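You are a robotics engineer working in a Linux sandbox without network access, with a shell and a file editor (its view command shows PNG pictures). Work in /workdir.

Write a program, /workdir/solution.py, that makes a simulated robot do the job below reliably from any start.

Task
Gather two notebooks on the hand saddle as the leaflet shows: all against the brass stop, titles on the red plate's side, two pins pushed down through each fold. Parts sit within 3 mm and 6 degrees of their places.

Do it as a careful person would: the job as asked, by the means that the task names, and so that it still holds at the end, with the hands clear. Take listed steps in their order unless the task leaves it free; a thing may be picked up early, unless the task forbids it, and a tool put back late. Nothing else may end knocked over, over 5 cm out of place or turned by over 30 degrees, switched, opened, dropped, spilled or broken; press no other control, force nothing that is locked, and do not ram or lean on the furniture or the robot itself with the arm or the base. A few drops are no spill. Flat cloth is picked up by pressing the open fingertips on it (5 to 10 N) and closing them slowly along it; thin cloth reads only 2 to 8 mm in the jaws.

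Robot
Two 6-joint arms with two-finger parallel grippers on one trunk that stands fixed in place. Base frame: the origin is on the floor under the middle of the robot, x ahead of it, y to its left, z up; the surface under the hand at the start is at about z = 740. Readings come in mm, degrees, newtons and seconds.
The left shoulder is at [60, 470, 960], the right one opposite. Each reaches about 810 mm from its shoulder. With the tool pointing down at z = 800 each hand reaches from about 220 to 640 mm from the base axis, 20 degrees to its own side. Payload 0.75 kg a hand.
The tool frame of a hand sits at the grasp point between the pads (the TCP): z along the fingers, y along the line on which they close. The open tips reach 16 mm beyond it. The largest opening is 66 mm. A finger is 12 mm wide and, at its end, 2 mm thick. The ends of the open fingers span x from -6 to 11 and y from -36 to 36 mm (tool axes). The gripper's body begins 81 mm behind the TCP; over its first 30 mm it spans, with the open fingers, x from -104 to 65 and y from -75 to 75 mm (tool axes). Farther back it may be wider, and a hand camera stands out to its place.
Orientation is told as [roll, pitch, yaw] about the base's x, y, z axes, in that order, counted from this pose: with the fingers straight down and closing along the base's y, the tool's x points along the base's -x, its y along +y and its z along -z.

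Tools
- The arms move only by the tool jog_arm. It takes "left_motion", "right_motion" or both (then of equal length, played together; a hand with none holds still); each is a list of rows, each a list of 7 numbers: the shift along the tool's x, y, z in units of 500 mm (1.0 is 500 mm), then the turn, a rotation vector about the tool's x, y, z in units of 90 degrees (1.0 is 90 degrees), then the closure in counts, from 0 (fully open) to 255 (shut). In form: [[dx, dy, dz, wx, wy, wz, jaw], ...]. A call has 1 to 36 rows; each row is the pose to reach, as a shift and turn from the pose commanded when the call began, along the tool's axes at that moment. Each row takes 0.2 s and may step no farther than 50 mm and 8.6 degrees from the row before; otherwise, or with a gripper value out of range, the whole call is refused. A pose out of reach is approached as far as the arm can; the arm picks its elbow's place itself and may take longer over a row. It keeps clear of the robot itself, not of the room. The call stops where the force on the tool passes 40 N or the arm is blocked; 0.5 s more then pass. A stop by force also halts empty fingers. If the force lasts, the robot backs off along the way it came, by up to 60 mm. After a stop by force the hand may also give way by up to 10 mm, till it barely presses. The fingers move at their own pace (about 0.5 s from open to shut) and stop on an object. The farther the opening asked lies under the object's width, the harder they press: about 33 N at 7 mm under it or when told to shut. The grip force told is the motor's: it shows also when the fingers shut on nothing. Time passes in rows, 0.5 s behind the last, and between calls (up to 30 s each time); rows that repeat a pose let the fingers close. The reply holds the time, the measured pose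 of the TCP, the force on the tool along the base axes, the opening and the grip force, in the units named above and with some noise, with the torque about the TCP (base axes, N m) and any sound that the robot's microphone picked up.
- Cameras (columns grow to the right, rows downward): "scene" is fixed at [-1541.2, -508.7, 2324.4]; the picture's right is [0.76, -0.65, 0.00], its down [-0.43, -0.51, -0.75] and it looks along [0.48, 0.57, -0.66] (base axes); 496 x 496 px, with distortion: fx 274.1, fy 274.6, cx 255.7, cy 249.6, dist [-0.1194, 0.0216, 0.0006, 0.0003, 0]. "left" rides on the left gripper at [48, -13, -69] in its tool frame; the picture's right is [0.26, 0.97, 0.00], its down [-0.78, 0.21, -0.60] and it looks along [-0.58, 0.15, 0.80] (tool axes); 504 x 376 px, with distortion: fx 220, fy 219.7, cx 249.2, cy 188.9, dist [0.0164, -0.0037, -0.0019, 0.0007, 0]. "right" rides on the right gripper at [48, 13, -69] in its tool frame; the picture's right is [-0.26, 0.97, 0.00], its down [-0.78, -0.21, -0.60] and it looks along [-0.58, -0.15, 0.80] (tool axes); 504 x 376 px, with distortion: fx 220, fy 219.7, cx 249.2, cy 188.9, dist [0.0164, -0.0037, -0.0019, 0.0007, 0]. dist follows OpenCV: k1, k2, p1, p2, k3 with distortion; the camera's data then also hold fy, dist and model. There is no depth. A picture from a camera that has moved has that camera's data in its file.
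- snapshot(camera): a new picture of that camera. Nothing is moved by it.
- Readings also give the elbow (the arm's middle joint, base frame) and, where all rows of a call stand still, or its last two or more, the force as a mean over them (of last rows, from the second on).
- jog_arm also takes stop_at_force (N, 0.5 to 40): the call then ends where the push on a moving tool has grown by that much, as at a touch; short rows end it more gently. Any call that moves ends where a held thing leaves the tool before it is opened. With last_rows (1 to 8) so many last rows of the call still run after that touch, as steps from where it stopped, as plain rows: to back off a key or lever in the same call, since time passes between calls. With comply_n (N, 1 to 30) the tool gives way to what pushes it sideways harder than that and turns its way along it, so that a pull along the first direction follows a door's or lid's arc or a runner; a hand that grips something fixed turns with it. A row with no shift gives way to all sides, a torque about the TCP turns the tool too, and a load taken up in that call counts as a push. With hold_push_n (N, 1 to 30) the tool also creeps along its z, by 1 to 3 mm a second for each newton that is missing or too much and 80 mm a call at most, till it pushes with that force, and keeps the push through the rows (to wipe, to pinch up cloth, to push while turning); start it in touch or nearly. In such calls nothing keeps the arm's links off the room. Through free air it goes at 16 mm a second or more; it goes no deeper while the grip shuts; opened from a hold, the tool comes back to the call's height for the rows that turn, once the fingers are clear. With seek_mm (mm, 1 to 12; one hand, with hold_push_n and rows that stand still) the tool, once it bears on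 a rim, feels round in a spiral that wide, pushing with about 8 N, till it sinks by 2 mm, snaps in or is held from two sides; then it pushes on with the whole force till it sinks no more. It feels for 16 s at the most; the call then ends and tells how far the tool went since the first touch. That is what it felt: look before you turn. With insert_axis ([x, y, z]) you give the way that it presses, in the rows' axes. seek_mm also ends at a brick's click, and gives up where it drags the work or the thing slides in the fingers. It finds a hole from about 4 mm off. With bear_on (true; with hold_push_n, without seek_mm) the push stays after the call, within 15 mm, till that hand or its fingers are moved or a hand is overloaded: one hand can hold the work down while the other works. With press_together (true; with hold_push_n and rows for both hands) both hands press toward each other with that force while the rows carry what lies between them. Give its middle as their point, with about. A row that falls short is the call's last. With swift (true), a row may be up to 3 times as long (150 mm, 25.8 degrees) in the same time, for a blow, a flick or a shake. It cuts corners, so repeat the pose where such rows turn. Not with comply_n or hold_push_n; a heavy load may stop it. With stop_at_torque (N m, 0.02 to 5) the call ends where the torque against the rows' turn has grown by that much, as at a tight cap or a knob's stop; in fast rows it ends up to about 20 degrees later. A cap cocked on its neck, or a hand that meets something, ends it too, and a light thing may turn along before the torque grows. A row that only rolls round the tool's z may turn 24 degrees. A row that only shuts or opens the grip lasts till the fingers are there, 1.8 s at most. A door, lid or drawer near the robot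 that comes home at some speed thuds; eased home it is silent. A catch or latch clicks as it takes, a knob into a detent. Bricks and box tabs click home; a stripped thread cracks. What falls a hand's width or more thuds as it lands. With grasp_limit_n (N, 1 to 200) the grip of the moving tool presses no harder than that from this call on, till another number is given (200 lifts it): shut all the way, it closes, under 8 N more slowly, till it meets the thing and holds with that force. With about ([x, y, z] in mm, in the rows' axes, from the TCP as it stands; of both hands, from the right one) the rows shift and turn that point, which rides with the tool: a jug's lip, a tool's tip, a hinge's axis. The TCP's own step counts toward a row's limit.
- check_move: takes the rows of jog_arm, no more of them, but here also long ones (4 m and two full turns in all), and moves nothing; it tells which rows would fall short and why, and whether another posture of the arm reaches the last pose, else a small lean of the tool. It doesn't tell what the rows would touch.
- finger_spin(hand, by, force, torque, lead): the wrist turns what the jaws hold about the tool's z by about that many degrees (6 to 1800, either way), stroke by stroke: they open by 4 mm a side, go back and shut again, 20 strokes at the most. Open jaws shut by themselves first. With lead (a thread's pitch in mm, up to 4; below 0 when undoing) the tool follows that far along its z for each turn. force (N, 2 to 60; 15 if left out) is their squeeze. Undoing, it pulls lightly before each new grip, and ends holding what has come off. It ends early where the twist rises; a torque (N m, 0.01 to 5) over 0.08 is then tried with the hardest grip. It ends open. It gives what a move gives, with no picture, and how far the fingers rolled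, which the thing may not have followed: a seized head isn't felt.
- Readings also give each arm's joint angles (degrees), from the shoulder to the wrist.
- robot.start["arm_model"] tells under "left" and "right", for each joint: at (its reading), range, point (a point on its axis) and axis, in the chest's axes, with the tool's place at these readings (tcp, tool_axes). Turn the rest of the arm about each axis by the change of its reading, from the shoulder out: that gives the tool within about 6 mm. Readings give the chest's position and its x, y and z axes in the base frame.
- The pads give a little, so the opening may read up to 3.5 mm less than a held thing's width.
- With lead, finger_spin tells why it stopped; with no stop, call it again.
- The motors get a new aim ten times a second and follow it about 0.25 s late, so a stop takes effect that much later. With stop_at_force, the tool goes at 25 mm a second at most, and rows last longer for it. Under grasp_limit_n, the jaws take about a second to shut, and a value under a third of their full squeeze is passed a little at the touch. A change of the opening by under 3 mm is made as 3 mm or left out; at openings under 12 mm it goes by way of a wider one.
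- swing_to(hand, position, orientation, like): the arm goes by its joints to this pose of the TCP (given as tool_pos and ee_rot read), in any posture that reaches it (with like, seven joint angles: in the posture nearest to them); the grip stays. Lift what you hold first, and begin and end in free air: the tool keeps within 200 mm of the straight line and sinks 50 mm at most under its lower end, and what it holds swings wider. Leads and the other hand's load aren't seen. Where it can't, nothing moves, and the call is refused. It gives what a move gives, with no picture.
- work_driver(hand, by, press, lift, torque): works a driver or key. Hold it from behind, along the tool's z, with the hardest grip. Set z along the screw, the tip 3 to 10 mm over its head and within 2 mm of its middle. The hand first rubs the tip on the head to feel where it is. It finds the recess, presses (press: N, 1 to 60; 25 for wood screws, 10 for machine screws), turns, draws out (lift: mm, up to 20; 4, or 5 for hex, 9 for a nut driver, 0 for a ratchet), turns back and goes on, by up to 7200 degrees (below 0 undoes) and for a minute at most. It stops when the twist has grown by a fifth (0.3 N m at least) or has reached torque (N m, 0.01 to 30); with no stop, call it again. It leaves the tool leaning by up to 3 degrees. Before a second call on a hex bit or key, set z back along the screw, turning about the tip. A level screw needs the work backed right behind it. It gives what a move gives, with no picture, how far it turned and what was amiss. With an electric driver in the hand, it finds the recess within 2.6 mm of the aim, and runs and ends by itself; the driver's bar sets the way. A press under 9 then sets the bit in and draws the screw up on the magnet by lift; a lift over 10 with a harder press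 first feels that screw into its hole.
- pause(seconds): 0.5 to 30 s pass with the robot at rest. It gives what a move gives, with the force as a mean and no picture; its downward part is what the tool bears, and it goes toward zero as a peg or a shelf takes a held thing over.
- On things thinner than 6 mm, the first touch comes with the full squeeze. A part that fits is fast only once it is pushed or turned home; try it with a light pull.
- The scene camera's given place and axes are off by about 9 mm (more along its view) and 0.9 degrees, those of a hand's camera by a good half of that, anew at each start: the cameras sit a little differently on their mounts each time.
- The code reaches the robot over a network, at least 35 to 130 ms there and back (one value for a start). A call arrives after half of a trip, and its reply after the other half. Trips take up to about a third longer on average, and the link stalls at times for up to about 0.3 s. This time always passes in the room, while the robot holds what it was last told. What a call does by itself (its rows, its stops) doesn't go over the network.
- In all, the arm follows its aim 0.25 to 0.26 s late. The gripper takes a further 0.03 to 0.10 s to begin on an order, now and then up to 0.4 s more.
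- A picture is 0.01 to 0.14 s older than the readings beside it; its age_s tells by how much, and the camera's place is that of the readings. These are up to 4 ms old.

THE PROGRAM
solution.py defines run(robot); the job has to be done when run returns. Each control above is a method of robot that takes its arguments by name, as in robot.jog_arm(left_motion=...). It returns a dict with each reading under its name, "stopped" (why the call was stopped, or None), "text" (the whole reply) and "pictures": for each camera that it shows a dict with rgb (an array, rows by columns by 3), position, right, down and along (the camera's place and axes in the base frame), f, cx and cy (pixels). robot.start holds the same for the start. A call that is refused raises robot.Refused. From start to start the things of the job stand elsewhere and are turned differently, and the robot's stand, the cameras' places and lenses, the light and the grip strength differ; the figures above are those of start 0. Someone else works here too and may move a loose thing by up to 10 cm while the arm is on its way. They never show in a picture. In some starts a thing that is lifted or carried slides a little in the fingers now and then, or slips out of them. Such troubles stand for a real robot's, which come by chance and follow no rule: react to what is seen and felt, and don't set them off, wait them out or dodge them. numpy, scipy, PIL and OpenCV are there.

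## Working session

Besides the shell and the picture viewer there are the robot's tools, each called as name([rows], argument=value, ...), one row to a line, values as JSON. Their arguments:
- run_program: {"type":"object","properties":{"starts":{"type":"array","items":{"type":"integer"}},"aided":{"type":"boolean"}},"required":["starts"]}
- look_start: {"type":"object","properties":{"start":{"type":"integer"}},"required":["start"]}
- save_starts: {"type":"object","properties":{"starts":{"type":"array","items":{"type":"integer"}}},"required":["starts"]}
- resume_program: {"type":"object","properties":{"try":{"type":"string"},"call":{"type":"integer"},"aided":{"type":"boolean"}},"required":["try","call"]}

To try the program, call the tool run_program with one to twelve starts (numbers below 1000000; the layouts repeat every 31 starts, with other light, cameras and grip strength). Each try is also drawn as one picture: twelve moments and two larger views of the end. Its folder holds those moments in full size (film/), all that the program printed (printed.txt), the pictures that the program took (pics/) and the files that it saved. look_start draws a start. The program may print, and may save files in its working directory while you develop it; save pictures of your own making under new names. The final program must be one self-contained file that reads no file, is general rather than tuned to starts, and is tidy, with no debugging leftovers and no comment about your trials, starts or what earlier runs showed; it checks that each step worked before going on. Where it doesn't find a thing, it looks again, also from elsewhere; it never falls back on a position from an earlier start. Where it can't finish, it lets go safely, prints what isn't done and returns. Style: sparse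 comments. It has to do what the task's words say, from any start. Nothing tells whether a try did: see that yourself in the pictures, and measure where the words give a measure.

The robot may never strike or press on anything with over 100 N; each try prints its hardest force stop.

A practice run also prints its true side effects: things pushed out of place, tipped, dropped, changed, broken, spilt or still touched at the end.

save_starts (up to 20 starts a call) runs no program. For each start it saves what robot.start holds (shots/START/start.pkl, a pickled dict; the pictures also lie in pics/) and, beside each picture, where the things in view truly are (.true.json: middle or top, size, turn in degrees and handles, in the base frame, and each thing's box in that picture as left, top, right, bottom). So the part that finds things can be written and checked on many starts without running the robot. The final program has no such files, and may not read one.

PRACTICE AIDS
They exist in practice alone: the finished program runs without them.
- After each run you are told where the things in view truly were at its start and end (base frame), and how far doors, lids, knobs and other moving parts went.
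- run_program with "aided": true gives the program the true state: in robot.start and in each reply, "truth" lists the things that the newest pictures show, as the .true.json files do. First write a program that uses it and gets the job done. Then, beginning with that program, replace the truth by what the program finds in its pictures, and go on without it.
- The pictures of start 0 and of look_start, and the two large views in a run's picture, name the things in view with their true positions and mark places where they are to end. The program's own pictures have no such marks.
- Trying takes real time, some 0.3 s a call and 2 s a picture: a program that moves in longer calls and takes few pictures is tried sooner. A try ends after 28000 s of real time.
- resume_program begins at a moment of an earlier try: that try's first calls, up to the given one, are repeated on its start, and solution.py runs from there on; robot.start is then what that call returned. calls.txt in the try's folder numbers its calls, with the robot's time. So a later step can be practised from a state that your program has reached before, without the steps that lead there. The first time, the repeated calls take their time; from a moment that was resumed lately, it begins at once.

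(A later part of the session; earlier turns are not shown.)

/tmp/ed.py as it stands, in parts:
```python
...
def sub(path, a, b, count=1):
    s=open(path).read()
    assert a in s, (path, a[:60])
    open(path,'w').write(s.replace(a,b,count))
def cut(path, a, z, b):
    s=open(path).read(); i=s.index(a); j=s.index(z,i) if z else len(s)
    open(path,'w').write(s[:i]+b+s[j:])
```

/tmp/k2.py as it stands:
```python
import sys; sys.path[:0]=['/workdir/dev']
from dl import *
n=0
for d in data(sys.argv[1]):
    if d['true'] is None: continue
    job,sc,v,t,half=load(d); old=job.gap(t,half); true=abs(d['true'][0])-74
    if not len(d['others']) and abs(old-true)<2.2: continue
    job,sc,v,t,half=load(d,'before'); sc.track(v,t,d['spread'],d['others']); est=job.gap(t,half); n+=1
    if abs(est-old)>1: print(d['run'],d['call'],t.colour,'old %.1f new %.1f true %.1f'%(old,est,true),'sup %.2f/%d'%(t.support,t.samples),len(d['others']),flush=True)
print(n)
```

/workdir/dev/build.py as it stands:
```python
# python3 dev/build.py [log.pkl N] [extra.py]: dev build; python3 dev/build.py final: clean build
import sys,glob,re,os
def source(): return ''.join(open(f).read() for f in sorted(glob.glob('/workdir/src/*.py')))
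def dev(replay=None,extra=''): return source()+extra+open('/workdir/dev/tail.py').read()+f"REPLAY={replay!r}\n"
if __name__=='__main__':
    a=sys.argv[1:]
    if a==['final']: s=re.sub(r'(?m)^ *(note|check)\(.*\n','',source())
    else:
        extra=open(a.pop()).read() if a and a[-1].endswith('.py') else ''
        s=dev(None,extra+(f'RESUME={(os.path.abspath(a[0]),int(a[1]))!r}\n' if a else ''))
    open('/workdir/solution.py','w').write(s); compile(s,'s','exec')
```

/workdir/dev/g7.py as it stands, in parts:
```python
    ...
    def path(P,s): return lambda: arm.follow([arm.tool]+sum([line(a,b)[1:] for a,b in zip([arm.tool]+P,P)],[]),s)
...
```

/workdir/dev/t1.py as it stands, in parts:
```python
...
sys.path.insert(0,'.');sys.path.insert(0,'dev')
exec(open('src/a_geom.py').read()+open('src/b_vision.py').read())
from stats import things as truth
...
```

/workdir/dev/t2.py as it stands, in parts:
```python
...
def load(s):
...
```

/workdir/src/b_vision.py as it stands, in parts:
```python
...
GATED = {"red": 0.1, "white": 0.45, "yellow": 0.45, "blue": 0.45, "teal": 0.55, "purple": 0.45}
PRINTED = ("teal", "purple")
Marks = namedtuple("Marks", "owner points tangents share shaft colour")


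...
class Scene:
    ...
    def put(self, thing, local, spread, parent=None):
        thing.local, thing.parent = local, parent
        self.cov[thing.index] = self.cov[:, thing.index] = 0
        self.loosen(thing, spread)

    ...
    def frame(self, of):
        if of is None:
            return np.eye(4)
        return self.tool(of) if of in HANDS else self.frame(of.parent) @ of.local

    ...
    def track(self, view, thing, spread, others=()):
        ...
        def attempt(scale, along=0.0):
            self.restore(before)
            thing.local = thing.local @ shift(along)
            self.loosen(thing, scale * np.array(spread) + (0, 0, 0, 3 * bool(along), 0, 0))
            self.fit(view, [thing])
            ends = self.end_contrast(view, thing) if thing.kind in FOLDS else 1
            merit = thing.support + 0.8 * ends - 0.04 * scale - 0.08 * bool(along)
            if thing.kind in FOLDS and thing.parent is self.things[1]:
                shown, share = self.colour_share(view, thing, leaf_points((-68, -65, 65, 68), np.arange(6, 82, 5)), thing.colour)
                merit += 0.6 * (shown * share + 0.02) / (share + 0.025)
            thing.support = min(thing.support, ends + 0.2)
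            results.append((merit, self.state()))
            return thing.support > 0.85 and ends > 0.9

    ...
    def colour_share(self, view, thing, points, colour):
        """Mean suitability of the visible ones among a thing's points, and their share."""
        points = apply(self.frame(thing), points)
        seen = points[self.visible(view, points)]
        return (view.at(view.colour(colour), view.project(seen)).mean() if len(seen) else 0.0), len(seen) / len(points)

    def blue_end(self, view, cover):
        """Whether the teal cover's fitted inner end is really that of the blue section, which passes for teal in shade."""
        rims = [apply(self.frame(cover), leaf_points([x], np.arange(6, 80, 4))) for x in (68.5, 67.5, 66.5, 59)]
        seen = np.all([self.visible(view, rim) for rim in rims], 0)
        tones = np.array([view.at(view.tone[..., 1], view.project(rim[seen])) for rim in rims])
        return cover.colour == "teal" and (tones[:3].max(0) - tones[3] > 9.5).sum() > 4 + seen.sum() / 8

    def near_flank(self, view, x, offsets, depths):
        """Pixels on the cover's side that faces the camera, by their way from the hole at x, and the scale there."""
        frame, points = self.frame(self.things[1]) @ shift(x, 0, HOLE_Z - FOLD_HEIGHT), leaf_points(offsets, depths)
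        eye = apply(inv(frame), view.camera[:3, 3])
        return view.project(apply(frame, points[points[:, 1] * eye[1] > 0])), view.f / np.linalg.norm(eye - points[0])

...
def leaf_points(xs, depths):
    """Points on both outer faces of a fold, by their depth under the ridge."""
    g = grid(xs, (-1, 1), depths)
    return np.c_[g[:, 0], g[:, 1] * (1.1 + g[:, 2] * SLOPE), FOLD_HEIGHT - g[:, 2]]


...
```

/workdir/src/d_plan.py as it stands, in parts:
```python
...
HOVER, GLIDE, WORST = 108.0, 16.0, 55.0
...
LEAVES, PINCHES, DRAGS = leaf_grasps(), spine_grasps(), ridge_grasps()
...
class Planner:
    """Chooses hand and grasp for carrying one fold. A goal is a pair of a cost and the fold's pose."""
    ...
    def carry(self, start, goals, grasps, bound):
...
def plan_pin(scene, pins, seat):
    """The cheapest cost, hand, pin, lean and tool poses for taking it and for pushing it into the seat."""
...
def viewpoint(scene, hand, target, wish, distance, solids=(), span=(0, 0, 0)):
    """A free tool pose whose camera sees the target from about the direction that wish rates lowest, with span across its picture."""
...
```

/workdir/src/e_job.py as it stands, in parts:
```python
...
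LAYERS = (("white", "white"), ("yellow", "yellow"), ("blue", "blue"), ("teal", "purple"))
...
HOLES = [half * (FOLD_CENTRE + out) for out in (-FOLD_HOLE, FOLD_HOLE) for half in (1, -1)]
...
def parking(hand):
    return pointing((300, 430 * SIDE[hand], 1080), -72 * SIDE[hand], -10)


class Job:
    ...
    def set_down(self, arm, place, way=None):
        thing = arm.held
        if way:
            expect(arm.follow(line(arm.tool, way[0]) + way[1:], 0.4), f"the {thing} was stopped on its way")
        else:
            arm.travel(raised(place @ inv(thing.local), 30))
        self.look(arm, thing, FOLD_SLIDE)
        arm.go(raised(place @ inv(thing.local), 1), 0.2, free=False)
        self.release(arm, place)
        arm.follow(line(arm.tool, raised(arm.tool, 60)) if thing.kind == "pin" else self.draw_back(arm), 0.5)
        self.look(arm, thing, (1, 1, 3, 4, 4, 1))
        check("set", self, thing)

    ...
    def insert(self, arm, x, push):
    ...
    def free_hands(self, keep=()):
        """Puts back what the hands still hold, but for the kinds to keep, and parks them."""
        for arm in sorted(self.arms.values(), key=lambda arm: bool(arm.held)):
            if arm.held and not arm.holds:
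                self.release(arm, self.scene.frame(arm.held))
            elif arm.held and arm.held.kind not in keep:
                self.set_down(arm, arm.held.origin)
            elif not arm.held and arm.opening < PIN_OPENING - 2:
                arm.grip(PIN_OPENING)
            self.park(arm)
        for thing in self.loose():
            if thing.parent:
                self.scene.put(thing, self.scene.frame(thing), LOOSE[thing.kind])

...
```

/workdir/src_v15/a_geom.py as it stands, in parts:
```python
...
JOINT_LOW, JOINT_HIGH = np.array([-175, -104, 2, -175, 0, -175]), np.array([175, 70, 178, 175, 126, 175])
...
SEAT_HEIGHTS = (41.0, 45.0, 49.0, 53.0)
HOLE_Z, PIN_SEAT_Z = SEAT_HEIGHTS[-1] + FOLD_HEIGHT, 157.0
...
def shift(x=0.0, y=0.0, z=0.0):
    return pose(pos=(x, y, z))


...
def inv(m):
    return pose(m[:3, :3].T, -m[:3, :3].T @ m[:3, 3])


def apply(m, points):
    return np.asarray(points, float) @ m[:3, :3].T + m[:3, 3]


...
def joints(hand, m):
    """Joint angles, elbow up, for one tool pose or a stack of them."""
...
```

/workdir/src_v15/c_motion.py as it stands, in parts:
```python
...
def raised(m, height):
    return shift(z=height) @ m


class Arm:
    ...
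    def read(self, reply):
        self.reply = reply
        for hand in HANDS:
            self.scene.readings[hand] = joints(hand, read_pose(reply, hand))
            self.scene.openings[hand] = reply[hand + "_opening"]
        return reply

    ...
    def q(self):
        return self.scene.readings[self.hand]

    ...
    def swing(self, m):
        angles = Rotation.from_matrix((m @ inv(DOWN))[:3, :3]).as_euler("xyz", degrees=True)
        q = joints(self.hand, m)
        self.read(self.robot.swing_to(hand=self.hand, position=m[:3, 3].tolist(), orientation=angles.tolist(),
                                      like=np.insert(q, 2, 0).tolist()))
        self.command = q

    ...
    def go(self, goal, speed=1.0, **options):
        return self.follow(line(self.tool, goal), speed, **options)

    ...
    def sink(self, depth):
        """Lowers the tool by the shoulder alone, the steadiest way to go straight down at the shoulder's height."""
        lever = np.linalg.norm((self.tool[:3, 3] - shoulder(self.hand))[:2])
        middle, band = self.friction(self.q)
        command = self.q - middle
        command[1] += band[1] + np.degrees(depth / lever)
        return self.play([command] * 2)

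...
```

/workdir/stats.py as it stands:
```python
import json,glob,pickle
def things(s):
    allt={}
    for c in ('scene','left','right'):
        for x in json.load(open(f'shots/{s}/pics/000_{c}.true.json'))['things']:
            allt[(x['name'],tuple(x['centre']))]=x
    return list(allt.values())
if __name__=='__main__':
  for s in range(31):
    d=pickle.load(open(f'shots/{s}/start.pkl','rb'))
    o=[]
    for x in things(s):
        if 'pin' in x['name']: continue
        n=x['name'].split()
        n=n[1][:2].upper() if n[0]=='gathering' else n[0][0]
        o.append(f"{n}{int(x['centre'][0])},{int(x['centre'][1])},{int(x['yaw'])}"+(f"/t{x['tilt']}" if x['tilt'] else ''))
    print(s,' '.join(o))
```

```bash
cd /workdir; cat > /tmp/e1.py <<'EOF'
import sys; sys.path.insert(0,'/workdir/dev')
from ed import *
V,P,J='src/b_vision.py','src/d_plan.py','src/e_job.py'
sub(V,'''                shown, share = self.colour_share(view, thing, leaf_points((-68, -65, 65, 68), np.arange(6, 82, 5)), thing.colour)
                merit += 0.6 * (shown * share + 0.02) / (share + 0.025)
''','''                merit += 0.5 * self.end_colour(view, thing)
''')
cut(V,'    def blue_end(','    def near_flank(','''    def end_colour(self, view, fold):
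        """How far a fold's fitted ends show its own colour, and not that of the section under it."""
        points = leaf_points((-68, -65, 65, 68), np.arange(6, 82, 5))
        (own, share), (lower, _) = (self.colour_share(view, fold, points, c) for c in (fold.colour, UNDER[fold.colour]))
        return ((own - lower) * share + 0.015) / (share + 0.025)

''')
sub(V,'PRINTED = ("teal", "purple")\n','PRINTED = ("teal", "purple")\nUNDER = {"white": "yellow", "yellow": "white", "blue": "yellow", "teal": "blue", "purple": "blue"}\n')
EOF
python3 /tmp/e1.py
export OMP_NUM_THREADS=1 OPENBLAS_NUM_THREADS=1; (timeout 500 python3 /tmp/k2.py '055*' > /tmp/o1 2>&1 & timeout 500 python3 /tmp/k2.py '056*' > /tmp/o2 2>&1; wait); cat /tmp/o1 /tmp/o2; grep -h "slide plan" runs/056_start169/notes.txt runs/056_start160/notes.txt | head -30; cat dev/t8.py
```

```text
055_start158 454 purple old 0.1 new 1.2 true 0.0 sup 0.79/58 4
149
056_start139 204 yellow old 3.5 new 7.3 true 6.3 sup 1.00/43 1
056_start139 286 yellow old 2.2 new 20.0 true 19.9 sup 0.80/51 4
056_start160 324 yellow old 5.5 new 16.2 true 14.1 sup 0.93/45 3
056_start160 514 purple old 1.3 new 26.5 true 25.3 sup 0.73/49 4
056_start161 140 yellow old 2.2 new 28.3 true 28.4 sup 0.50/54 4
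056_start169 414 yellow old -1.1 new 30.2 true 28.7 sup 1.00/45 4
056_start169 684 blue old 25.5 new 29.0 true 28.7 sup 0.96/51 4
056_start169 885 purple old 5.1 new 6.6 true 5.6 sup 1.00/35 4
181
[75] slide plan white section left 12.4 along28 across30 off26 cam+1
[128] slide plan white section left 13.2 along28 across30 off11 cam-1
[186] slide plan white section left 4.2 along20 across18 off10 cam-1
[199] slide plan white section left 15.0 along28 across30 off26 cam+1
[353] slide plan yellow section left 4.2 along-20 across-18 off-10 cam+1
[403] slide plan yellow section left 5.8 along-28 across-18 off-11 cam-1
[414] slide plan white section left 16.5 along28 across30 off11 cam-1
[469] slide plan yellow section left 13.6 along28 across30 off26 cam+1
[522] slide plan yellow section left 14.3 along28 across30 off26 cam-1
[568] slide plan yellow section left 15.4 along28 across30 off26 cam+1
[649] slide plan blue section left 14.2 along28 across30 off41 cam+1
[703] slide plan blue section left 14.5 along28 across30 off26 cam-1
[762] slide plan blue section left 5.1 along28 across18 off11 cam-1
[794] slide plan teal cover left 6.1 along-28 across-18 off-26 cam+1
[829] slide plan purple cover left 13.9 along-28 across-30 off-41 cam-1
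[885] slide plan purple cover left 13.6 along-28 across-30 off-26 cam+1
[1080] slide plan purple cover right 16.9 along52 across-30 off57 cam-1
[1222] slide plan purple cover right 18.2 along52 across-30 off57 cam+1
[1489] slide plan purple cover right 20.9 along52 across-30 off57 cam-1
[118] slide plan white section left 5.3 along36 across6 off41 cam+1
[151] slide plan white section left 0.0 along-20 across-0 off5 cam+1
[162] slide plan white section left 6.6 along36 across6 off26 cam-1
[270] slide plan yellow section left 0.1 along20 across-0 off-5 cam-1
[315] slide plan yellow section left 1.2 along20 across-0 off-5 cam+1
[333] slide plan white section left 7.3 along36 across6 off26 cam+1
[383] slide plan yellow section left 5.6 along36 across6 off41 cam+1
[419] slide plan blue section left 5.3 along36 across12 off41 cam+1
[455] slide plan blue section left 0.0 along20 across-0 off-5 cam-1
[505] slide plan purple cover left 0.0 along20 across-0 off-5 cam-1
[555] slide plan teal cover left 4.2 along36 across6 off41 cam+1
import sys; sys.path[:0]=['.','dev']
src=open('dev/t2.py').read().split("if __name__")[0]; exec(src)
for s in map(int,sys.argv[1:]):
    sc,job=load(s); S=sc.frame(job.saddle); o=[]
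    for layer,colours in enumerate(LAYERS):
        for half in (-1,1):
            f=[t for t in sc.things if t.colour==colours[half>0] and t.parent is None][0]
            seat=shift(half*74,0,SEAT_HEIGHTS[layer])
            if layer in (0,3):
              for gap in (5,30,50):
                sc.put(f,shift(half*gap)@seat,np.ones(6),job.saddle)
                p=Planner(sc,f).carry(sc.frame(f),[(0,S@seat)],DRAGS,WORST)
                o.append('FAIL' if not p.hand else f"{p.hand[0]}{p.cost:.0f}"+(f"@{max(stretch(p.hand,p.tool),stretch(p.hand,sc.frame(f)@p.grasp)):.0f}" if p.cost>4 else ''))
              o.append('|')
            sc.put(f,seat,np.ones(6),job.saddle)
    print(s,*o,flush=True)
```

```bash
cd /workdir; cat > dev/t10.py <<'EOF'
import sys; sys.path[:0]=['.','dev']
src=open('dev/t2.py').read().split("if __name__")[0]; exec(src)
for s in map(int,sys.argv[1:]):
    sc,job=load(s); S=sc.frame(job.saddle); o=[]
    for layer,colours in enumerate(LAYERS):
        for half in (-1,1):
            f=[t for t in sc.things if t.colour==colours[half>0] and t.parent is None][0]
            seat=shift(half*74,0,SEAT_HEIGHTS[layer])
            if layer in (0,3):
                sc.put(f,shift(half*28)@seat,np.ones(6),job.saddle)
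                p=Planner(sc,f).carry(sc.frame(f),[(0,S@seat)],DRAGS,WORST)
                o.append('FAIL' if not p.hand else f"{p.hand[0]}{p.cost:.0f}")
                if p.hand and not layer:
                    sc.readings[p.hand]=joints(p.hand,raised(p.tool,45))
                    m=viewpoint(sc,p.hand,apply(S,(half*15,0,95)),lambda w:((w[:,2]-.75)/.25)**2,175,span=S[:3,0]); c=inv(S)@m@sc.mounts[p.hand]
                    o.append(f"{c[:3,3].round().astype(int)}r{c[0,0]:.1f}")
            sc.put(f,seat,np.ones(6),job.saddle)
    pins=[t for t in sc.things if t.kind=='pin']
    for x in HOLES:
        r=plan_pin(sc,pins,S@shift(x,0,PIN_SEAT_Z)); o.append(f"P{r[1] and r[1][0]}{r[0]:.0f}")
    print(s,*o,flush=True)
EOF
export OMP_NUM_THREADS=1 OPENBLAS_NUM_THREADS=1; (timeout 500 python3 dev/t10.py 1 3 5 6 0 2 > /tmp/o1 2>&1 & timeout 500 python3 dev/t10.py 14 17 18 23 7 9 > /tmp/o2 2>&1; wait); cat /tmp/o1 /tmp/o2
```

```text
Traceback (most recent call last):
  File "/workdir/dev/t10.py", line 15, in <module>
    m=viewpoint(sc,p.hand,apply(S,(half*15,0,95)),lambda w:((w[:,2]-.75)/.25)**2,175,span=S[:3,0]); c=inv(S)@m@sc.mounts[p.hand]
  File "<string>", line 1585, in viewpoint
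KeyError: 'right'
Traceback (most recent call last):
  File "/workdir/dev/t10.py", line 15, in <module>
    m=viewpoint(sc,p.hand,apply(S,(half*15,0,95)),lambda w:((w[:,2]-.75)/.25)**2,175,span=S[:3,0]); c=inv(S)@m@sc.mounts[p.hand]
  File "<string>", line 1585, in viewpoint
KeyError: 'left'
```

```bash
cd /workdir; cat dev/t2.py | head -30; python3 - <<'EOF'
import pickle
s=pickle.load(open('/workdir/runs/056_start169/log.pkl','rb'))['states']; k=min(s); pickle.dump(s[k]['scene']['mounts'],open('/tmp/mounts.pkl','wb'))
EOF
sed -i 's/^    sc,job=load(s); S=sc.frame(job.saddle); o=\[\]/    sc,job=load(s); S=sc.frame(job.saddle); o=[]; import pickle; sc.mounts=pickle.load(open("\/tmp\/mounts.pkl","rb"))/' dev/t10.py
export OMP_NUM_THREADS=1 OPENBLAS_NUM_THREADS=1; (timeout 500 python3 dev/t10.py 1 3 5 6 0 2 > /tmp/o1 2>&1 & timeout 500 python3 dev/t10.py 14 17 18 23 7 9 > /tmp/o2 2>&1; wait); cat /tmp/o1 /tmp/o2
```

```text
# planner on true layouts
import sys,time; sys.path[:0]=['.','dev']
import build; exec(build.dev())
from stats import things as truth
def load(s):
    sc=Scene(STOCK); th=list(truth(s))
    for t in sc.things:
        x=[x for x in th if x['name'].endswith(t.kind) and (t.kind in('board','saddle') or t.colour in x['name'])]
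        if not x: continue
        x=x[0]; th.remove(x)
        t.local=standing(*x['centre'][:2],x['yaw'],812 if t.kind=='pin' else 752)
        if t.kind=='pin': t.block=t.local
        if t.kind in FOLDS and x['tilt']>5:
            B=sc.things[0].local; c=shift(*x['centre'])@turn(2,x['yaw']); foot=grid((-70,70),(-32,32),[0])
            def err(m):
                p=apply(m,foot); on=(np.abs(apply(inv(B),p)[:,:2])<(420,160)).all(1); return np.abs(p[:,2]-np.where(on,752,740)).sum()
            t.local=min([c@turn(2,a)@turn(0,x['tilt'])@turn(2,-a)@shift(z=-43) for a in range(0,360,10)],key=err)
    job=Job.__new__(Job); job.scene=sc; job.saddle=sc.things[1]; job.stacks={-1:[],1:[]}
    return sc,job
def note(*a): pass
def transit(sc,fold,p,direct):
    if not direct and p.grasps is PINCHES and Planner(sc,fold).glide(sc.frame(fold),p): return 'g'
    start=raised(sc.frame(fold)@p.grasp,48); goal=raised(p.tool,752+47+HOVER-p.goal[2,3] if direct else 30)
    pts=np.concatenate([BODY,finger_points(2),apply(inv(p.goal)@p.tool,[(0,0,0)])*0,apply(inv(p.tool)@p.goal,FOLD_RIM)])
    other=HANDS[p.hand=='left']; ob=Obstacles(sc.solids([fold])+arm_solids(other,parking(other)))
    path=np.array(passage(p.hand,start,goal,pts,ob)); F=path@inv(p.tool)@p.goal
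    tilt=np.degrees(np.arccos(min(F[:,2,2].min(),1))); h=F[:,2,3].max()-752; room=min(ob.distance(apply(m,pts)) for m in path)
    return (f"[t{tilt:.0f}]" if tilt>12 else '')+(f"[h{h:.0f}]" if h>190 else '')+(f"[r{room:.0f}]" if room<4 else '')+(f"[n{len(path)}]" if len(path)>75 else '')
if __name__=='__main__':
  for s in map(int,sys.argv[1:]) if sys.argv[1:] else range(31):
1 r2 [-15 138 203]r1.0 l0 [ 43 104 233]r0.9 r2 l0 Pl1 Pr1 Pl0 Pr0
3 l0 [ -39 -105  233]r-0.9 r0 [  19 -108  233]r-1.0 l0 r0 Pr0 Pl1 Pr0 Pl0
5 l15 [ 15 131 267]r-1.0 l0 [ 39 105 233]r0.9 l8 l0 Pl0 Pl3 Pl0 Pr4
6 l4 [ -22 -138  203]r-1.0 r1 [  51 -169  230]r-0.9 l4 r1 Pr4 Pl2 Pr1 Pl1
0 l0 [ -17 -138  203]r-1.0 r0 [  13 -138  203]r-1.0 l0 r0 Pr1 Pl0 Pr0 Pl0
2 l0 [ -24 -107  233]r-1.0 r1 [  39 -136  203]r-1.0 l0 r1 Pr2 Pl0 Pr0 Pl0
14 l4 [  -1 -137  203]r-1.0 l14 [  29 -137  203]r-1.0 l4 l12 Pl4 Pl2 Pl4 Pl1
17 l0 [ -22 -138  203]r-1.0 r5 [  37 -105  233]r1.0 l0 r5 Pl4 Pl1 Pr2 Pl0
18 r12 [-20 138 203]r1.0 l0 [ 46 134 203]r0.9 l12 l0 Pl1 Pr3 Pl0 Pr2
23 l0 [ -25 -138  203]r-1.0 r3 [  41 -135  203]r-0.9 l0 r3 Pl3 Pl0 Pr1 Pl0
7 l0 [ -10 -138  203]r-1.0 r0 [  20 -138  203]r-1.0 l0 r0 Pr1 Pl0 Pr0 Pl0
9 l0 [ -27 -137  203]r-0.9 r2 [   3 -137  203]r-1.0 l0 r2 Pr1 Pl1 Pr0 Pl0
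```

```bash
cd /workdir; tail -22 runs/056_start169/notes.txt | cut -c1-220; echo; tail -8 runs/056_start160/notes.txt | cut -c1-220; cat runs/056_start169/printed.txt | tail -5
```

```text
[1720] tip 0.73/26 [ -0.4  -3.2 -15.5] 4.1 None err[ 0.8  1.2 -0.6] tilt6/11 16
[1720] outside [16.0 37.0]
[1720] MISS [0.9 1.2]
[1723] tip 0.91/32 [ 2.4 -3.8  9.9] -5.9 None err[ 0.9  0.0 -0.4] tilt7/10 22
[1731] tip 0.88/32 [ 1.3 -2.4  9.1] -2.0 None err[ 0.2  0.6 -0.2] tilt7/10 21
[1734] tip 0.91/32 [ 0.8 -2.5  7.8] -0.5 None err[0.6 0.3 0.5] tilt7/10 22
[1737] tip 0.91/32 [ 0.8 -2.4  9.1] 1.5 None err[ 0.6  0.2 -0.1] tilt6/10 21
[1740] tip 0.88/32 [ 1.3 -2.5  9.3] -1.2 None err[ 1.1 -0.0  0.1] tilt6/10 21
[1743] tip 0.91/32 [ 1.2 -2.5  9.4] -0.6 None err[ 1.0 -0.1  0.2] tilt6/10 21
[1746] tip 0.91/32 [ 1.2 -2.3  9.4] -0.5 None err[ 1.0 -0.1  0.2] tilt6/10 21
[1749] tip 0.91/32 [ 1.4 -2.6  9.5] 1.0 None err[ 1.1 -0.2  0.3] tilt6/10 22
[1752] tip 0.82/28 [ -0.1  -3.5 -14.1] 2.9 None err[ 0.2  0.4 -0.3] tilt7/11 17
[1752] outside [24.0 33.0]
[1752] MISS [0.9 1.2]
[1752] TROUBLE a pin does not find its hole
[1753] passage 43.5 971.0 40
[1754] ASTRAY [  38.1   32.7  104.5 -175.1   51.0  169.6] [  25.0   51.3  115.4  132.8   88.9 -174.0]
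[1755] passage 40.6 973.0 17
[1756] ASTRAY [  38.4   32.6  104.6 -175.2   51.2  169.3] [  25.0   51.3  115.4  132.5   88.9 -174.0]
[1757] passage 40.6 974.0 17
[1758] ASTRAY [  38.6   32.6  104.6 -175.1   51.4  168.6] [  25.0   51.3  115.4  132.5   88.9 -174.0]
[1760] cpu 240

[1035] tip 0.86/36 [  6.2   5.8 -13.0] 2.6 None err[-0.2 -0.5  0.6] tilt9/8 22
[1035] outside [13.0 29.0]
[1035] MISS [ 2.3 -1.0]
[1035] TROUBLE a pin does not find its hole
[1036] passage 17.0 1031.0 134
[1039] STOPPED stopped in row 8 (left hand): the force on the tool passed its limit at 42 N (the readings are from after the stop); the commanded pose is now the measured one
[1043] set red sup0.00/0 S1.00/4 est[ 30.5 163.1  30.2] rpy[-0.1 -3.7 62.1] true[ 61.0 151.0   6.0] y13 t90
[1045] cpu 232
Not done, as a pin does not find its hole. Still to place: red pin, red pin, red pin, red pin
The hands are not clear yet, as the left arm was stopped on its way.
The hands are not clear yet, as the left arm was stopped on its way.
The hands are not clear yet, as the left arm was stopped on its way.
GOOD 4 bad white[101   0  84]a0 yellow[104   0  88]a0 yellow[-102    0   88]a0 blue[89  0 92]a0
```

```bash
cd /workdir; cat > /tmp/e1.py <<'EOF'
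import sys; sys.path.insert(0,'/workdir/dev')
from ed import *
V,P,J='src/b_vision.py','src/d_plan.py','src/e_job.py'
sub(J,'''        for arm in sorted(self.arms.values(), key=lambda arm: bool(arm.held)):
''','''        for arm in sorted(self.arms.values(), key=lambda arm: bool(arm.held)):
            if np.abs(arm.q[[3, 5]]).max() > JOINT_HIGH[3] - 2:
                arm.sink(-110)
                arm.swing(parking(arm.hand))
''')
sub(J,'''        arm.go(raised(place @ inv(thing.local), 1), 0.2, free=False)
''','''        arm.go(raised(place @ inv(thing.local), 1), 0.2, free=False, **({"stop_at_force": 15} if thing.kind == "pin" else {}))
''')
EOF
python3 /tmp/e1.py; rm -rf src_v16; cp -r src src_v16; python3 dev/build.py
```

```text
(no output)
```

run_program(starts=[200,191,204,187,189,192,203,209], aided=true)

```text
start 200: the program ran to its end; ended at 1250 s after 757 calls; force stops 0; side effects: none; picture: runs/057_start200/film.png
truly, at the start (base frame, mm): gathering saddle middle [646.0, 137.0, 824.0], turned -96.0 degrees; white folded section middle [456.0, 427.0, 795.0], turned -91.0 degrees; white folded section middle [674.0, -273.0, 795.0], turned -49.0 degrees; yellow folded section middle [451.0, -43.0, 795.0], turned -91.0 degrees; yellow folded section middle [679.0, 431.0, 795.0], turned -95.0 degrees; blue folded section middle [561.0, 396.0, 795.0], turned -91.0 degrees; blue folded section middle [431.0, -268.0, 795.0], turned 122.0 degrees; teal folded cover middle [450.0, 235.0, 795.0], turned -71.0 degrees; purple folded cover middle [555.0, -184.0, 795.0], turned -91.0 degrees; red register pin middle [432.0, 131.0, 782.0], turned -90.0 degrees; red register pin middle [432.0, 81.0, 782.0], turned -90.0 degrees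; red register pin middle [487.0, 131.0, 782.0], turned -90.0 degrees; red register pin middle [487.0, 81.0, 782.0], turned -90.0 degrees; gathering board middle [558.0, 106.0, 757.0], turned -91.0 degrees
truly, at the end (base frame, mm): gathering saddle middle [647.0, 137.0, 824.0], turned -95.0 degrees; white folded section middle [654.0, 212.0, 836.0], turned -95.0 degrees; white folded section middle [640.0, 63.0, 836.0], turned 85.0 degrees; yellow folded section middle [451.0, -43.0, 795.0], turned -91.0 degrees; yellow folded section middle [707.0, 427.0, 788.0], turned -93.0 degrees; blue folded section middle [561.0, 396.0, 795.0], turned -91.0 degrees; blue folded section middle [431.0, -268.0, 795.0], turned 122.0 degrees; teal folded cover middle [450.0, 235.0, 795.0], turned -71.0 degrees; purple folded cover middle [555.0, -184.0, 795.0], turned -91.0 degrees; red register pin middle [432.0, 131.0, 782.0], turned -90.0 degrees; red register pin middle [432.0, 81.0, 782.0], turned -90.0 degrees; red register pin middle [487.0, 130.0, 782.0], turned -90.0 degrees; red register pin middle [487.0, 80.0, 782.0], turned -90.0 degrees
truly, parts that move: brown mailer right inner wall turns from 90 (shut) to 0 (open) degrees: -0 at the start, -0 to -0 on the way, -0 at the end; brown mailer right outer wall turns from 90 (shut) to 0 (open) degrees: -0 at the start, -0 to -0 on the way, -0 at the end; brown mailer right front ear turns from 90 (shut) to 0 (open) degrees: -0 at the start, -0 to -0 on the way, -0 at the end; brown mailer right back ear turns from 90 (shut) to 0 (open) degrees: 0 at the start, 0 to 0 on the way, 0 at the end; brown mailer right lid wing turns from 90 (shut) to 0 (open) degrees: 0 at the start, 0 to 0 on the way, 0 at the end
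Not done, as the yellow section cannot be reached. Still to place: yellow section, yellow section, blue section, blue section, teal cover, purple cover, red pin, red pin, red pin, red pin
GOOD 2 bad yellow[ 196 -180   43]a4 yellow[-294   34   36]a11 blue[-251 -108   43]a4 blue[ 422 -180   43]a37

start 191: the program ran to its end; ended at 1216 s after 666 calls; force stops 0; side effects: none; picture: runs/057_start191/film.png
truly, at the start (base frame, mm): gathering saddle middle [578.0, 67.0, 824.0], turned 118.0 degrees; white folded section middle [374.0, 365.0, 795.0], turned -88.0 degrees; white folded section middle [623.0, -238.0, 795.0], turned -92.0 degrees; yellow folded section middle [383.0, -79.0, 795.0], turned 85.0 degrees; yellow folded section middle [646.0, 410.0, 788.0], turned -82.0 degrees; blue folded section middle [504.0, 438.0, 795.0], turned 101.0 degrees; blue folded section middle [361.0, -316.0, 795.0], turned -70.0 degrees; teal folded cover middle [333.0, 169.0, 788.0], turned -97.0 degrees; purple folded cover middle [513.0, -349.0, 795.0], turned -60.0 degrees; red register pin middle [361.0, 68.0, 782.0], turned -88.0 degrees; red register pin middle [363.0, 18.0, 782.0], turned -88.0 degrees; red register pin middle [416.0, 70.0, 782.0], turned -88.0 degrees; red register pin middle [418.0, 20.0, 782.0], turned -88.0 degrees; gathering board middle [488.0, 48.0, 757.0], turned -88.0 degrees
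truly, at the end (base frame, mm): gathering saddle middle [578.0, 67.0, 824.0], turned 118.0 degrees; white folded section middle [543.0, 132.0, 836.0], turned -62.0 degrees; white folded section middle [613.0, 1.0, 836.0], turned -62.0 degrees; yellow folded section middle [613.0, 1.0, 840.0], turned 118.0 degrees; yellow folded section middle [543.0, 132.0, 840.0], turned 118.0 degrees; blue folded section middle [543.0, 132.0, 844.0], turned -62.0 degrees; blue folded section middle [613.0, 1.0, 844.0], turned 118.0 degrees; teal folded cover middle [613.0, 1.0, 848.0], turned 118.0 degrees; purple folded cover middle [543.0, 132.0, 848.0], turned 118.0 degrees; red register pin middle [629.0, -30.0, 879.0], turned -129.0 degrees; red register pin middle [596.0, 32.0, 879.0], turned -39.0 degrees; red register pin middle [559.0, 101.0, 879.0], turned -53.0 degrees
truly, parts that move: brown mailer right inner wall turns from 90 (shut) to 0 (open) degrees: -0 at the start, -0 to -0 on the way, -0 at the end; brown mailer right outer wall turns from 90 (shut) to 0 (open) degrees: -0 at the start, -0 to -0 on the way, -0 at the end; brown mailer right front ear turns from 90 (shut) to 0 (open) degrees: -0 at the start, -0 to -0 on the way, -0 at the end; brown mailer right back ear turns from 90 (shut) to 0 (open) degrees: 0 at the start, 0 to 0 on the way, 0 at the end; brown mailer right lid wing turns from 90 (shut) to 0 (open) degrees: 0 at the start, 0 to 0 on the way, 0 at the end
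GOOD 8 bad

start 204: the program ran to its end; ended at 1480 s after 763 calls; force stops 0; side effects: none; picture: runs/057_start204/film.png
truly, at the start (base frame, mm): gathering saddle middle [568.0, 19.0, 824.0], turned 118.0 degrees; white folded section middle [386.0, 357.0, 795.0], turned -91.0 degrees; white folded section middle [634.0, -251.0, 788.0], turned 79.0 degrees; yellow folded section middle [378.0, -113.0, 795.0], turned -91.0 degrees; yellow folded section middle [625.0, 304.0, 795.0], turned 58.0 degrees; blue folded section middle [490.0, 325.0, 795.0], turned -91.0 degrees; blue folded section middle [375.0, -283.0, 795.0], turned -91.0 degrees; teal folded cover middle [369.0, 191.0, 795.0], turned -100.0 degrees; purple folded cover middle [476.0, -367.0, 795.0], turned 87.0 degrees; red register pin middle [360.0, 61.0, 782.0], turned -91.0 degrees; red register pin middle [359.0, 11.0, 782.0], turned -91.0 degrees; red register pin middle [415.0, 60.0, 782.0], turned -91.0 degrees; red register pin middle [414.0, 10.0, 782.0], turned -91.0 degrees; gathering board middle [486.0, 35.0, 757.0], turned -91.0 degrees
truly, at the end (base frame, mm): gathering saddle middle [574.0, 19.0, 824.0], turned 118.0 degrees; white folded section middle [539.0, 85.0, 836.0], turned -62.0 degrees; white folded section middle [608.0, -46.0, 836.0], turned 118.0 degrees; yellow folded section middle [609.0, -47.0, 840.0], turned -62.0 degrees; yellow folded section middle [539.0, 85.0, 840.0], turned 118.0 degrees; blue folded section middle [539.0, 85.0, 844.0], turned -62.0 degrees; blue folded section middle [608.0, -46.0, 844.0], turned 118.0 degrees; teal folded cover middle [609.0, -46.0, 848.0], turned 118.0 degrees; purple folded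 cover middle [539.0, 85.0, 848.0], turned 118.0 degrees; red register pin middle [592.0, -16.0, 879.0], turned -71.0 degrees; red register pin middle [555.0, 54.0, 879.0], turned -40.0 degrees; red register pin middle [624.0, -77.0, 879.0], turned -74.0 degrees; address label middle [569.0, 655.0, 816.0], turned -90.0 degrees
truly, parts that move: brown mailer right inner wall turns from 90 (shut) to 0 (open) degrees: -0 at the start, -0 to -0 on the way, -0 at the end; brown mailer right outer wall turns from 90 (shut) to 0 (open) degrees: -0 at the start, -0 to -0 on the way, -0 at the end; brown mailer right front ear turns from 90 (shut) to 0 (open) degrees: -0 at the start, -0 to -0 on the way, -0 at the end; brown mailer right back ear turns from 90 (shut) to 0 (open) degrees: 0 at the start, 0 to 0 on the way, 0 at the end; brown mailer right lid wing turns from 90 (shut) to 0 (open) degrees: 0 at the start, 0 to 0 on the way, 0 at the end; brown mailer front wall turns from 90 (shut) to 0 (open) degrees: 0 at the start, 0 to 0 on the way, 0 at the end; brown mailer right wall top turns from 90 (shut) to 0 (open) degrees: -0 at the start, -0 to -0 on the way, -0 at the end
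GOOD 10 bad

start 187: the program ran to its end; ended at 1179 s after 650 calls; force stops 0; side effects: none; picture: runs/057_start187/film.png
truly, at the start (base frame, mm): gathering saddle middle [541.0, 4.0, 824.0], turned 105.0 degrees; white folded section middle [312.0, 288.0, 795.0], turned -80.0 degrees; white folded section middle [603.0, -272.0, 788.0], turned 71.0 degrees; yellow folded section middle [286.0, -140.0, 788.0], turned -92.0 degrees; yellow folded section middle [613.0, 280.0, 788.0], turned 70.0 degrees; blue folded section middle [441.0, 286.0, 795.0], turned -90.0 degrees; blue folded section middle [323.0, -347.0, 795.0], turned -54.0 degrees; teal folded cover middle [344.0, 112.0, 795.0], turned 9.0 degrees; purple folded cover middle [441.0, -312.0, 795.0], turned 88.0 degrees; red register pin middle [314.0, 21.0, 782.0], turned -90.0 degrees; red register pin middle [314.0, -29.0, 782.0], turned -90.0 degrees; red register pin middle [369.0, 21.0, 782.0], turned -90.0 degrees; red register pin middle [369.0, -29.0, 782.0], turned -90.0 degrees; gathering board middle [440.0, -4.0, 757.0], turned -90.0 degrees
truly, at the end (base frame, mm): gathering saddle middle [542.0, 4.0, 824.0], turned 105.0 degrees; white folded section middle [522.0, 75.0, 836.0], turned -75.0 degrees; white folded section middle [561.0, -68.0, 836.0], turned 105.0 degrees; yellow folded section middle [561.0, -68.0, 840.0], turned 105.0 degrees; yellow folded section middle [522.0, 76.0, 840.0], turned 105.0 degrees; blue folded section middle [522.0, 76.0, 844.0], turned -75.0 degrees; blue folded section middle [561.0, -68.0, 844.0], turned -75.0 degrees; teal folded cover middle [561.0, -68.0, 848.0], turned 105.0 degrees; purple folded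 cover middle [522.0, 76.0, 848.0], turned 105.0 degrees; red register pin middle [514.0, 109.0, 879.0], turned -64.0 degrees; red register pin middle [570.0, -101.0, 879.0], turned -82.0 degrees; red register pin middle [552.0, -34.0, 879.0], turned -135.0 degrees; red register pin middle [531.0, 42.0, 879.0], turned -55.0 degrees; address label middle [519.0, 655.0, 816.0], turned -90.0 degrees; brown mailer right inner wall middle [404.0, 694.0, 741.0], turned to -0.0 degrees (shut 90.0, open 0.0)
truly, parts that move: brown mailer right inner wall turns from 90 (shut) to 0 (open) degrees: -0 at the start, -0 to -0 on the way, -0 at the end; brown mailer right outer wall turns from 90 (shut) to 0 (open) degrees: -0 at the start, -0 to -0 on the way, -0 at the end; brown mailer right front ear turns from 90 (shut) to 0 (open) degrees: -0 at the start, -0 to -0 on the way, -0 at the end; brown mailer right back ear turns from 90 (shut) to 0 (open) degrees: 0 at the start, 0 to 0 on the way, 0 at the end; brown mailer right lid wing turns from 90 (shut) to 0 (open) degrees: 0 at the start, 0 to 0 on the way, 0 at the end
GOOD 8 bad

start 189: the program ran to its end; ended at 993 s after 590 calls; force stops 0; side effects: none; picture: runs/057_start189/film.png
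truly, at the start (base frame, mm): gathering saddle middle [505.0, -41.0, 824.0], turned -92.0 degrees; white folded section middle [343.0, 345.0, 795.0], turned -83.0 degrees; white folded section middle [609.0, -332.0, 788.0], turned 114.0 degrees; yellow folded section middle [357.0, -183.0, 795.0], turned -20.0 degrees; yellow folded section middle [615.0, 314.0, 788.0], turned -77.0 degrees; blue folded section middle [470.0, 301.0, 795.0], turned 59.0 degrees; blue folded section middle [331.0, -356.0, 795.0], turned -92.0 degrees; teal folded cover middle [371.0, 89.0, 795.0], turned 69.0 degrees; purple folded cover middle [437.0, -329.0, 795.0], turned -92.0 degrees; red register pin middle [320.0, -12.0, 782.0], turned -92.0 degrees; red register pin middle [318.0, -62.0, 782.0], turned -92.0 degrees; red register pin middle [375.0, -13.0, 782.0], turned -92.0 degrees; red register pin middle [373.0, -63.0, 782.0], turned -92.0 degrees; gathering board middle [445.0, -39.0, 757.0], turned -92.0 degrees
truly, at the end (base frame, mm): gathering saddle middle [505.0, -41.0, 824.0], turned -92.0 degrees; white folded section middle [507.0, 33.0, 836.0], turned -92.0 degrees; white folded section middle [503.0, -115.0, 836.0], turned 88.0 degrees; yellow folded section middle [503.0, -115.0, 840.0], turned 88.0 degrees; yellow folded section middle [507.0, 33.0, 840.0], turned -92.0 degrees; blue folded section middle [507.0, 33.0, 844.0], turned 88.0 degrees; blue folded section middle [503.0, -115.0, 844.0], turned 88.0 degrees; teal folded cover middle [507.0, 33.0, 848.0], turned -92.0 degrees; purple folded cover middle [503.0, -115.0, 848.0], turned -92.0 degrees; red register pin middle [505.0, -80.0, 879.0], turned -114.0 degrees; red register pin middle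 [507.0, -2.0, 879.0], turned -44.0 degrees; red register pin middle [509.0, 68.0, 879.0], turned -72.0 degrees; red register pin middle [503.0, -150.0, 879.0], turned -102.0 degrees
truly, parts that move: brown mailer right inner wall turns from 90 (shut) to 0 (open) degrees: -0 at the start, -0 to -0 on the way, -0 at the end; brown mailer right outer wall turns from 90 (shut) to 0 (open) degrees: -0 at the start, -0 to -0 on the way, -0 at the end; brown mailer front wall turns from 90 (shut) to 0 (open) degrees: 0 at the start, 0 to 0 on the way, 0 at the end
GOOD 10 bad

start 192: the program ran to its end; ended at 917 s after 572 calls; force stops 0; side effects: none; picture: runs/057_start192/film.png
truly, at the start (base frame, mm): gathering saddle middle [599.0, 48.0, 824.0], turned -102.0 degrees; white folded section middle [416.0, 345.0, 795.0], turned -91.0 degrees; white folded section middle [632.0, -271.0, 795.0], turned -124.0 degrees; yellow folded section middle [402.0, -69.0, 795.0], turned 169.0 degrees; yellow folded section middle [628.0, 352.0, 795.0], turned -86.0 degrees; blue folded section middle [521.0, 314.0, 795.0], turned -91.0 degrees; blue folded section middle [427.0, -329.0, 795.0], turned -96.0 degrees; teal folded cover middle [405.0, 125.0, 795.0], turned -14.0 degrees; purple folded cover middle [515.0, -266.0, 795.0], turned -91.0 degrees; red register pin middle [392.0, 50.0, 782.0], turned -91.0 degrees; red register pin middle [391.0, 0.0, 782.0], turned -91.0 degrees; red register pin middle [447.0, 49.0, 782.0], turned -91.0 degrees; red register pin middle [446.0, -1.0, 782.0], turned -91.0 degrees; gathering board middle [518.0, 24.0, 757.0], turned -91.0 degrees
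truly, at the end (base frame, mm): gathering saddle middle [602.0, 47.0, 824.0], turned -103.0 degrees; white folded section middle [618.0, 119.0, 836.0], turned -103.0 degrees; white folded section middle [585.0, -25.0, 836.0], turned -103.0 degrees; yellow folded section middle [585.0, -25.0, 840.0], turned -103.0 degrees; blue folded section middle [618.0, 120.0, 844.0], turned -103.0 degrees; blue folded section middle [585.0, -25.0, 844.0], turned -103.0 degrees; teal folded cover middle [618.0, 120.0, 848.0], turned -103.0 degrees; purple folded cover middle [585.0, -25.0, 848.0], turned -103.0 degrees; red register pin middle [578.0, -59.0, 879.0], turned -134.0 degrees; red register pin middle [594.0, 9.0, 879.0], turned -144.0 degrees; red register pin middle [611.0, 85.0, 879.0], turned -43.0 degrees; red register pin middle [626.0, 153.0, 879.0], turned -94.0 degrees
truly, parts that move: brown mailer right inner wall turns from 90 (shut) to 0 (open) degrees: -0 at the start, -0 to -0 on the way, -0 at the end; brown mailer right outer wall turns from 90 (shut) to 0 (open) degrees: -0 at the start, -0 to -0 on the way, -0 at the end; brown mailer right front ear turns from 90 (shut) to 0 (open) degrees: -0 at the start, -0 to -0 on the way, -0 at the end; brown mailer right back ear turns from 90 (shut) to 0 (open) degrees: 0 at the start, 0 to 0 on the way, 0 at the end; brown mailer right lid wing turns from 90 (shut) to 0 (open) degrees: 0 at the start, 0 to 0 on the way, 0 at the end
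GOOD 8 bad

start 203: the program ran to its end; ended at 409 s after 250 calls; force stops 0; side effects: none; picture: runs/057_start203/film.png
truly, at the start (base frame, mm): gathering saddle middle [596.0, 67.0, 824.0], turned -87.0 degrees; white folded section middle [314.0, 260.0, 788.0], turned -81.0 degrees; white folded section middle [602.0, -293.0, 795.0], turned -102.0 degrees; yellow folded section middle [367.0, -144.0, 795.0], turned -176.0 degrees; yellow folded section middle [595.0, 411.0, 795.0], turned 7.0 degrees; blue folded section middle [456.0, 351.0, 795.0], turned 99.0 degrees; blue folded section middle [359.0, -317.0, 795.0], turned 112.0 degrees; teal folded cover middle [460.0, 186.0, 795.0], turned -98.0 degrees; purple folded cover middle [489.0, -261.0, 795.0], turned -87.0 degrees; red register pin middle [348.0, 46.0, 782.0], turned -87.0 degrees; red register pin middle [350.0, -4.0, 782.0], turned -87.0 degrees; red register pin middle [403.0, 49.0, 782.0], turned -87.0 degrees; red register pin middle [405.0, -1.0, 782.0], turned -87.0 degrees; gathering board middle [475.0, 29.0, 757.0], turned -87.0 degrees
truly, at the end (base frame, mm): gathering saddle middle [596.0, 67.0, 824.0], turned -87.0 degrees; white folded section middle [314.0, 260.0, 788.0], turned -81.0 degrees; white folded section middle [713.0, -167.0, 806.0], turned -30.0 degrees; yellow folded section middle [367.0, -144.0, 795.0], turned -176.0 degrees; yellow folded section middle [595.0, 411.0, 795.0], turned 7.0 degrees; blue folded section middle [456.0, 351.0, 795.0], turned 99.0 degrees; blue folded section middle [359.0, -317.0, 795.0], turned 112.0 degrees; teal folded cover middle [460.0, 186.0, 795.0], turned -98.0 degrees; purple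 folded cover middle [489.0, -261.0, 795.0], turned -87.0 degrees; red register pin middle [348.0, 46.0, 782.0], turned -87.0 degrees; red register pin middle [350.0, -4.0, 782.0], turned -87.0 degrees; red register pin middle [403.0, 49.0, 782.0], turned -87.0 degrees; red register pin middle [405.0, -1.0, 782.0], turned -87.0 degrees; address label middle [519.0, 705.0, 816.0], turned -90.0 degrees
Not done, as the white section cannot be reached. Still to place: white section, white section, yellow section, yellow section, blue section, blue section, teal cover, purple cover, red pin, red pin, red pin, red pin
GOOD 0 bad white[-207 -272   36]a11 white[240 105  54]a102 yellow[ 199 -240   43]a89 yellow[-344   17   43]a86

start 209: the program ran to its end; ended at 1925 s after 1098 calls; force stops 0; side effects: none; picture: runs/057_start209/film.png
truly, at the start (base frame, mm): gathering saddle middle [567.0, 68.0, 824.0], turned -86.0 degrees; white folded section middle [338.0, 384.0, 788.0], turned 89.0 degrees; white folded section middle [609.0, -180.0, 795.0], turned -86.0 degrees; yellow folded section middle [413.0, -93.0, 795.0], turned -86.0 degrees; yellow folded section middle [633.0, 311.0, 795.0], turned -156.0 degrees; blue folded section middle [517.0, 438.0, 795.0], turned -23.0 degrees; blue folded section middle [425.0, -263.0, 795.0], turned -86.0 degrees; teal folded cover middle [376.0, 196.0, 795.0], turned 140.0 degrees; purple folded cover middle [528.0, -226.0, 795.0], turned -86.0 degrees; red register pin middle [380.0, 79.0, 782.0], turned -86.0 degrees; red register pin middle [383.0, 29.0, 782.0], turned -86.0 degrees; red register pin middle [435.0, 82.0, 782.0], turned -86.0 degrees; red register pin middle [438.0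, 33.0, 782.0], turned -86.0 degrees; gathering board middle [507.0, 64.0, 757.0], turned -86.0 degrees
truly, at the end (base frame, mm): gathering saddle middle [572.0, 68.0, 824.0], turned -84.0 degrees; white folded section middle [565.0, 142.0, 836.0], turned 96.0 degrees; white folded section middle [579.0, -6.0, 836.0], turned -84.0 degrees; yellow folded section middle [579.0, -6.0, 840.0], turned -84.0 degrees; yellow folded section middle [565.0, 142.0, 840.0], turned 96.0 degrees; blue folded section middle [565.0, 142.0, 844.0], turned -84.0 degrees; blue folded section middle [579.0, -5.0, 844.0], turned -84.0 degrees; teal folded cover middle [565.0, 142.0, 848.0], turned -84.0 degrees; purple folded cover middle [579.0, -5.0, 848.0], turned -84.0 degrees; red register pin middle [562.0, 177.0, 879.0], turned -79.0 degrees; red register pin middle [583.0, -40.0, 879.0], turned -145.0 degrees; red register pin middle [575.0, 29.0, 879.0], turned -75.0 degrees; red register pin middle [569.0, 107.0, 879.0], turned -94.0 degrees
truly, parts that move: brown mailer right inner wall turns from 90 (shut) to 0 (open) degrees: -0 at the start, -0 to -0 on the way, -0 at the end; brown mailer right front ear turns from 90 (shut) to 0 (open) degrees: -0 at the start, -0 to -0 on the way, -0 at the end; brown mailer right outer wall turns from 90 (shut) to 0 (open) degrees: -0 at the start, -0 to -0 on the way, -0 at the end
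GOOD 11 bad
```

```bash
cd /workdir; grep -h "TROUBLE\|MISS\| plan " runs/057_start203/notes.txt | cut -c1-170; echo; grep -h "TROUBLE\|MISS\| plan " runs/057_start200/notes.txt | cut -c1-170; echo;  grep -c TROUBLE runs/057_*/notes.txt
```

```text
[19] plan white section 1 right 3.1 True LEAF along-40 across20 off-65 cam+1 [ -0.0   0.0 180.0 102.0   0.0  48.0]
[33] TROUBLE the right arm was stopped on its way
[54] plan white section 1 right 6.6 True LEAF along-40 across20 off-69 cam-1 [  0.0   0.0 180.0 102.0   0.0  48.0]
[56] TROUBLE the white section is not where it was
[95] plan white section 1 None inf True SPINE  None
[95] TROUBLE the white section cannot be reached
[113] plan white section 1 right 9.0 True LEAF along-50 across-20 off-68 cam-1 [  0.0 -25.1 178.2 102.0   6.9  73.0]
[115] TROUBLE the white section is not where it was
[154] plan white section 1 None inf True SPINE  None
[154] TROUBLE the white section cannot be reached
[172] plan white section 1 right 6.6 True LEAF along40 across-20 off69 cam-1 [  0.0   0.0   0.0 102.0  -0.0  48.0]
[186] TROUBLE the white section has shifted in the fingers
[231] plan white section 1 None inf True SPINE  None
[231] TROUBLE the white section cannot be reached
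[249] plan white section 1 None inf True SPINE  None
[249] TROUBLE the white section cannot be reached

[19] plan white section 1 right 15.7 False SPINE along-45 across-8 off3 cam-1 [ -0.0   0.0 162.4 388.8  55.0  -0.0]
[85] plan white section 1 right 6.1 True LEAF along-40 across20 off-69 cam+1 [  0.0 -12.6 179.6 102.0   3.5  60.2]
[106] slide plan white section left 13.7 along20 across30 off25 cam+1
[122] slide plan white section left 13.8 along28 across30 off11 cam-1
[134] slide plan white section left 15.7 along20 across30 off25 cam+1
[148] slide plan white section right 16.6 along-52 across30 off-57 cam+1
[162] slide plan white section left 16.8 along28 across30 off11 cam-1
[177] slide plan white section left 17.1 along36 across24 off26 cam+1
[188] TROUBLE the white section is not where it was
[207] slide plan white section right 18.4 along-52 across30 off-57 cam-1
[220] slide plan white section left 19.5 along28 across30 off-4 cam-1
[234] slide plan white section left 19.7 along28 across30 off11 cam+1
[252] slide plan white section right 20.1 along-52 across30 off-57 cam+1
[270] plan white section -1 left 3.7 True LEAF along32 across20 off65 cam-1 [   0.0  -12.6  179.6 -102.0    3.5   60.2]
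[294] slide plan white section left 4.1 along20 across18 off-5 cam-1
[305] plan yellow section -1 left 17.2 False SPINE along20 across16 off-5 cam+1 [  -0.0   -0.1 -164.9 -292.9  -31.6   -0.6]
[487] TROUBLE the yellow section does not stay in the fingers
[508] plan yellow section -1 left 10.1 True LEAF along25 across28 off69 cam-1 [   0.0  -12.6  179.6 -102.0    3.5   64.2]
[523] TROUBLE the yellow section has shifted in the fingers
[549] plan yellow section -1 left 18.1 False SPINE along20 across16 off-5 cam-1 [  -0.0   -0.1 -137.1 -327.7  -21.3   -0.4]
[681] TROUBLE the yellow section is not where it was
[702] plan yellow section -1 None inf True SPINE  None
[702] TROUBLE the yellow section cannot be reached
[720] plan yellow section -1 None inf True SPINE  None
[720] TROUBLE the yellow section cannot be reached
[738] plan yellow section -1 None inf True SPINE  None
[738] TROUBLE the yellow section cannot be reached
[756] plan yellow section -1 None inf True SPINE  None
[756] TROUBLE the yellow section cannot be reached

runs/057_start187/notes.txt:1
runs/057_start189/notes.txt:2
runs/057_start191/notes.txt:0
runs/057_start192/notes.txt:1
runs/057_start200/notes.txt:8
runs/057_start203/notes.txt:8
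runs/057_start204/notes.txt:0
runs/057_start209/notes.txt:1
```

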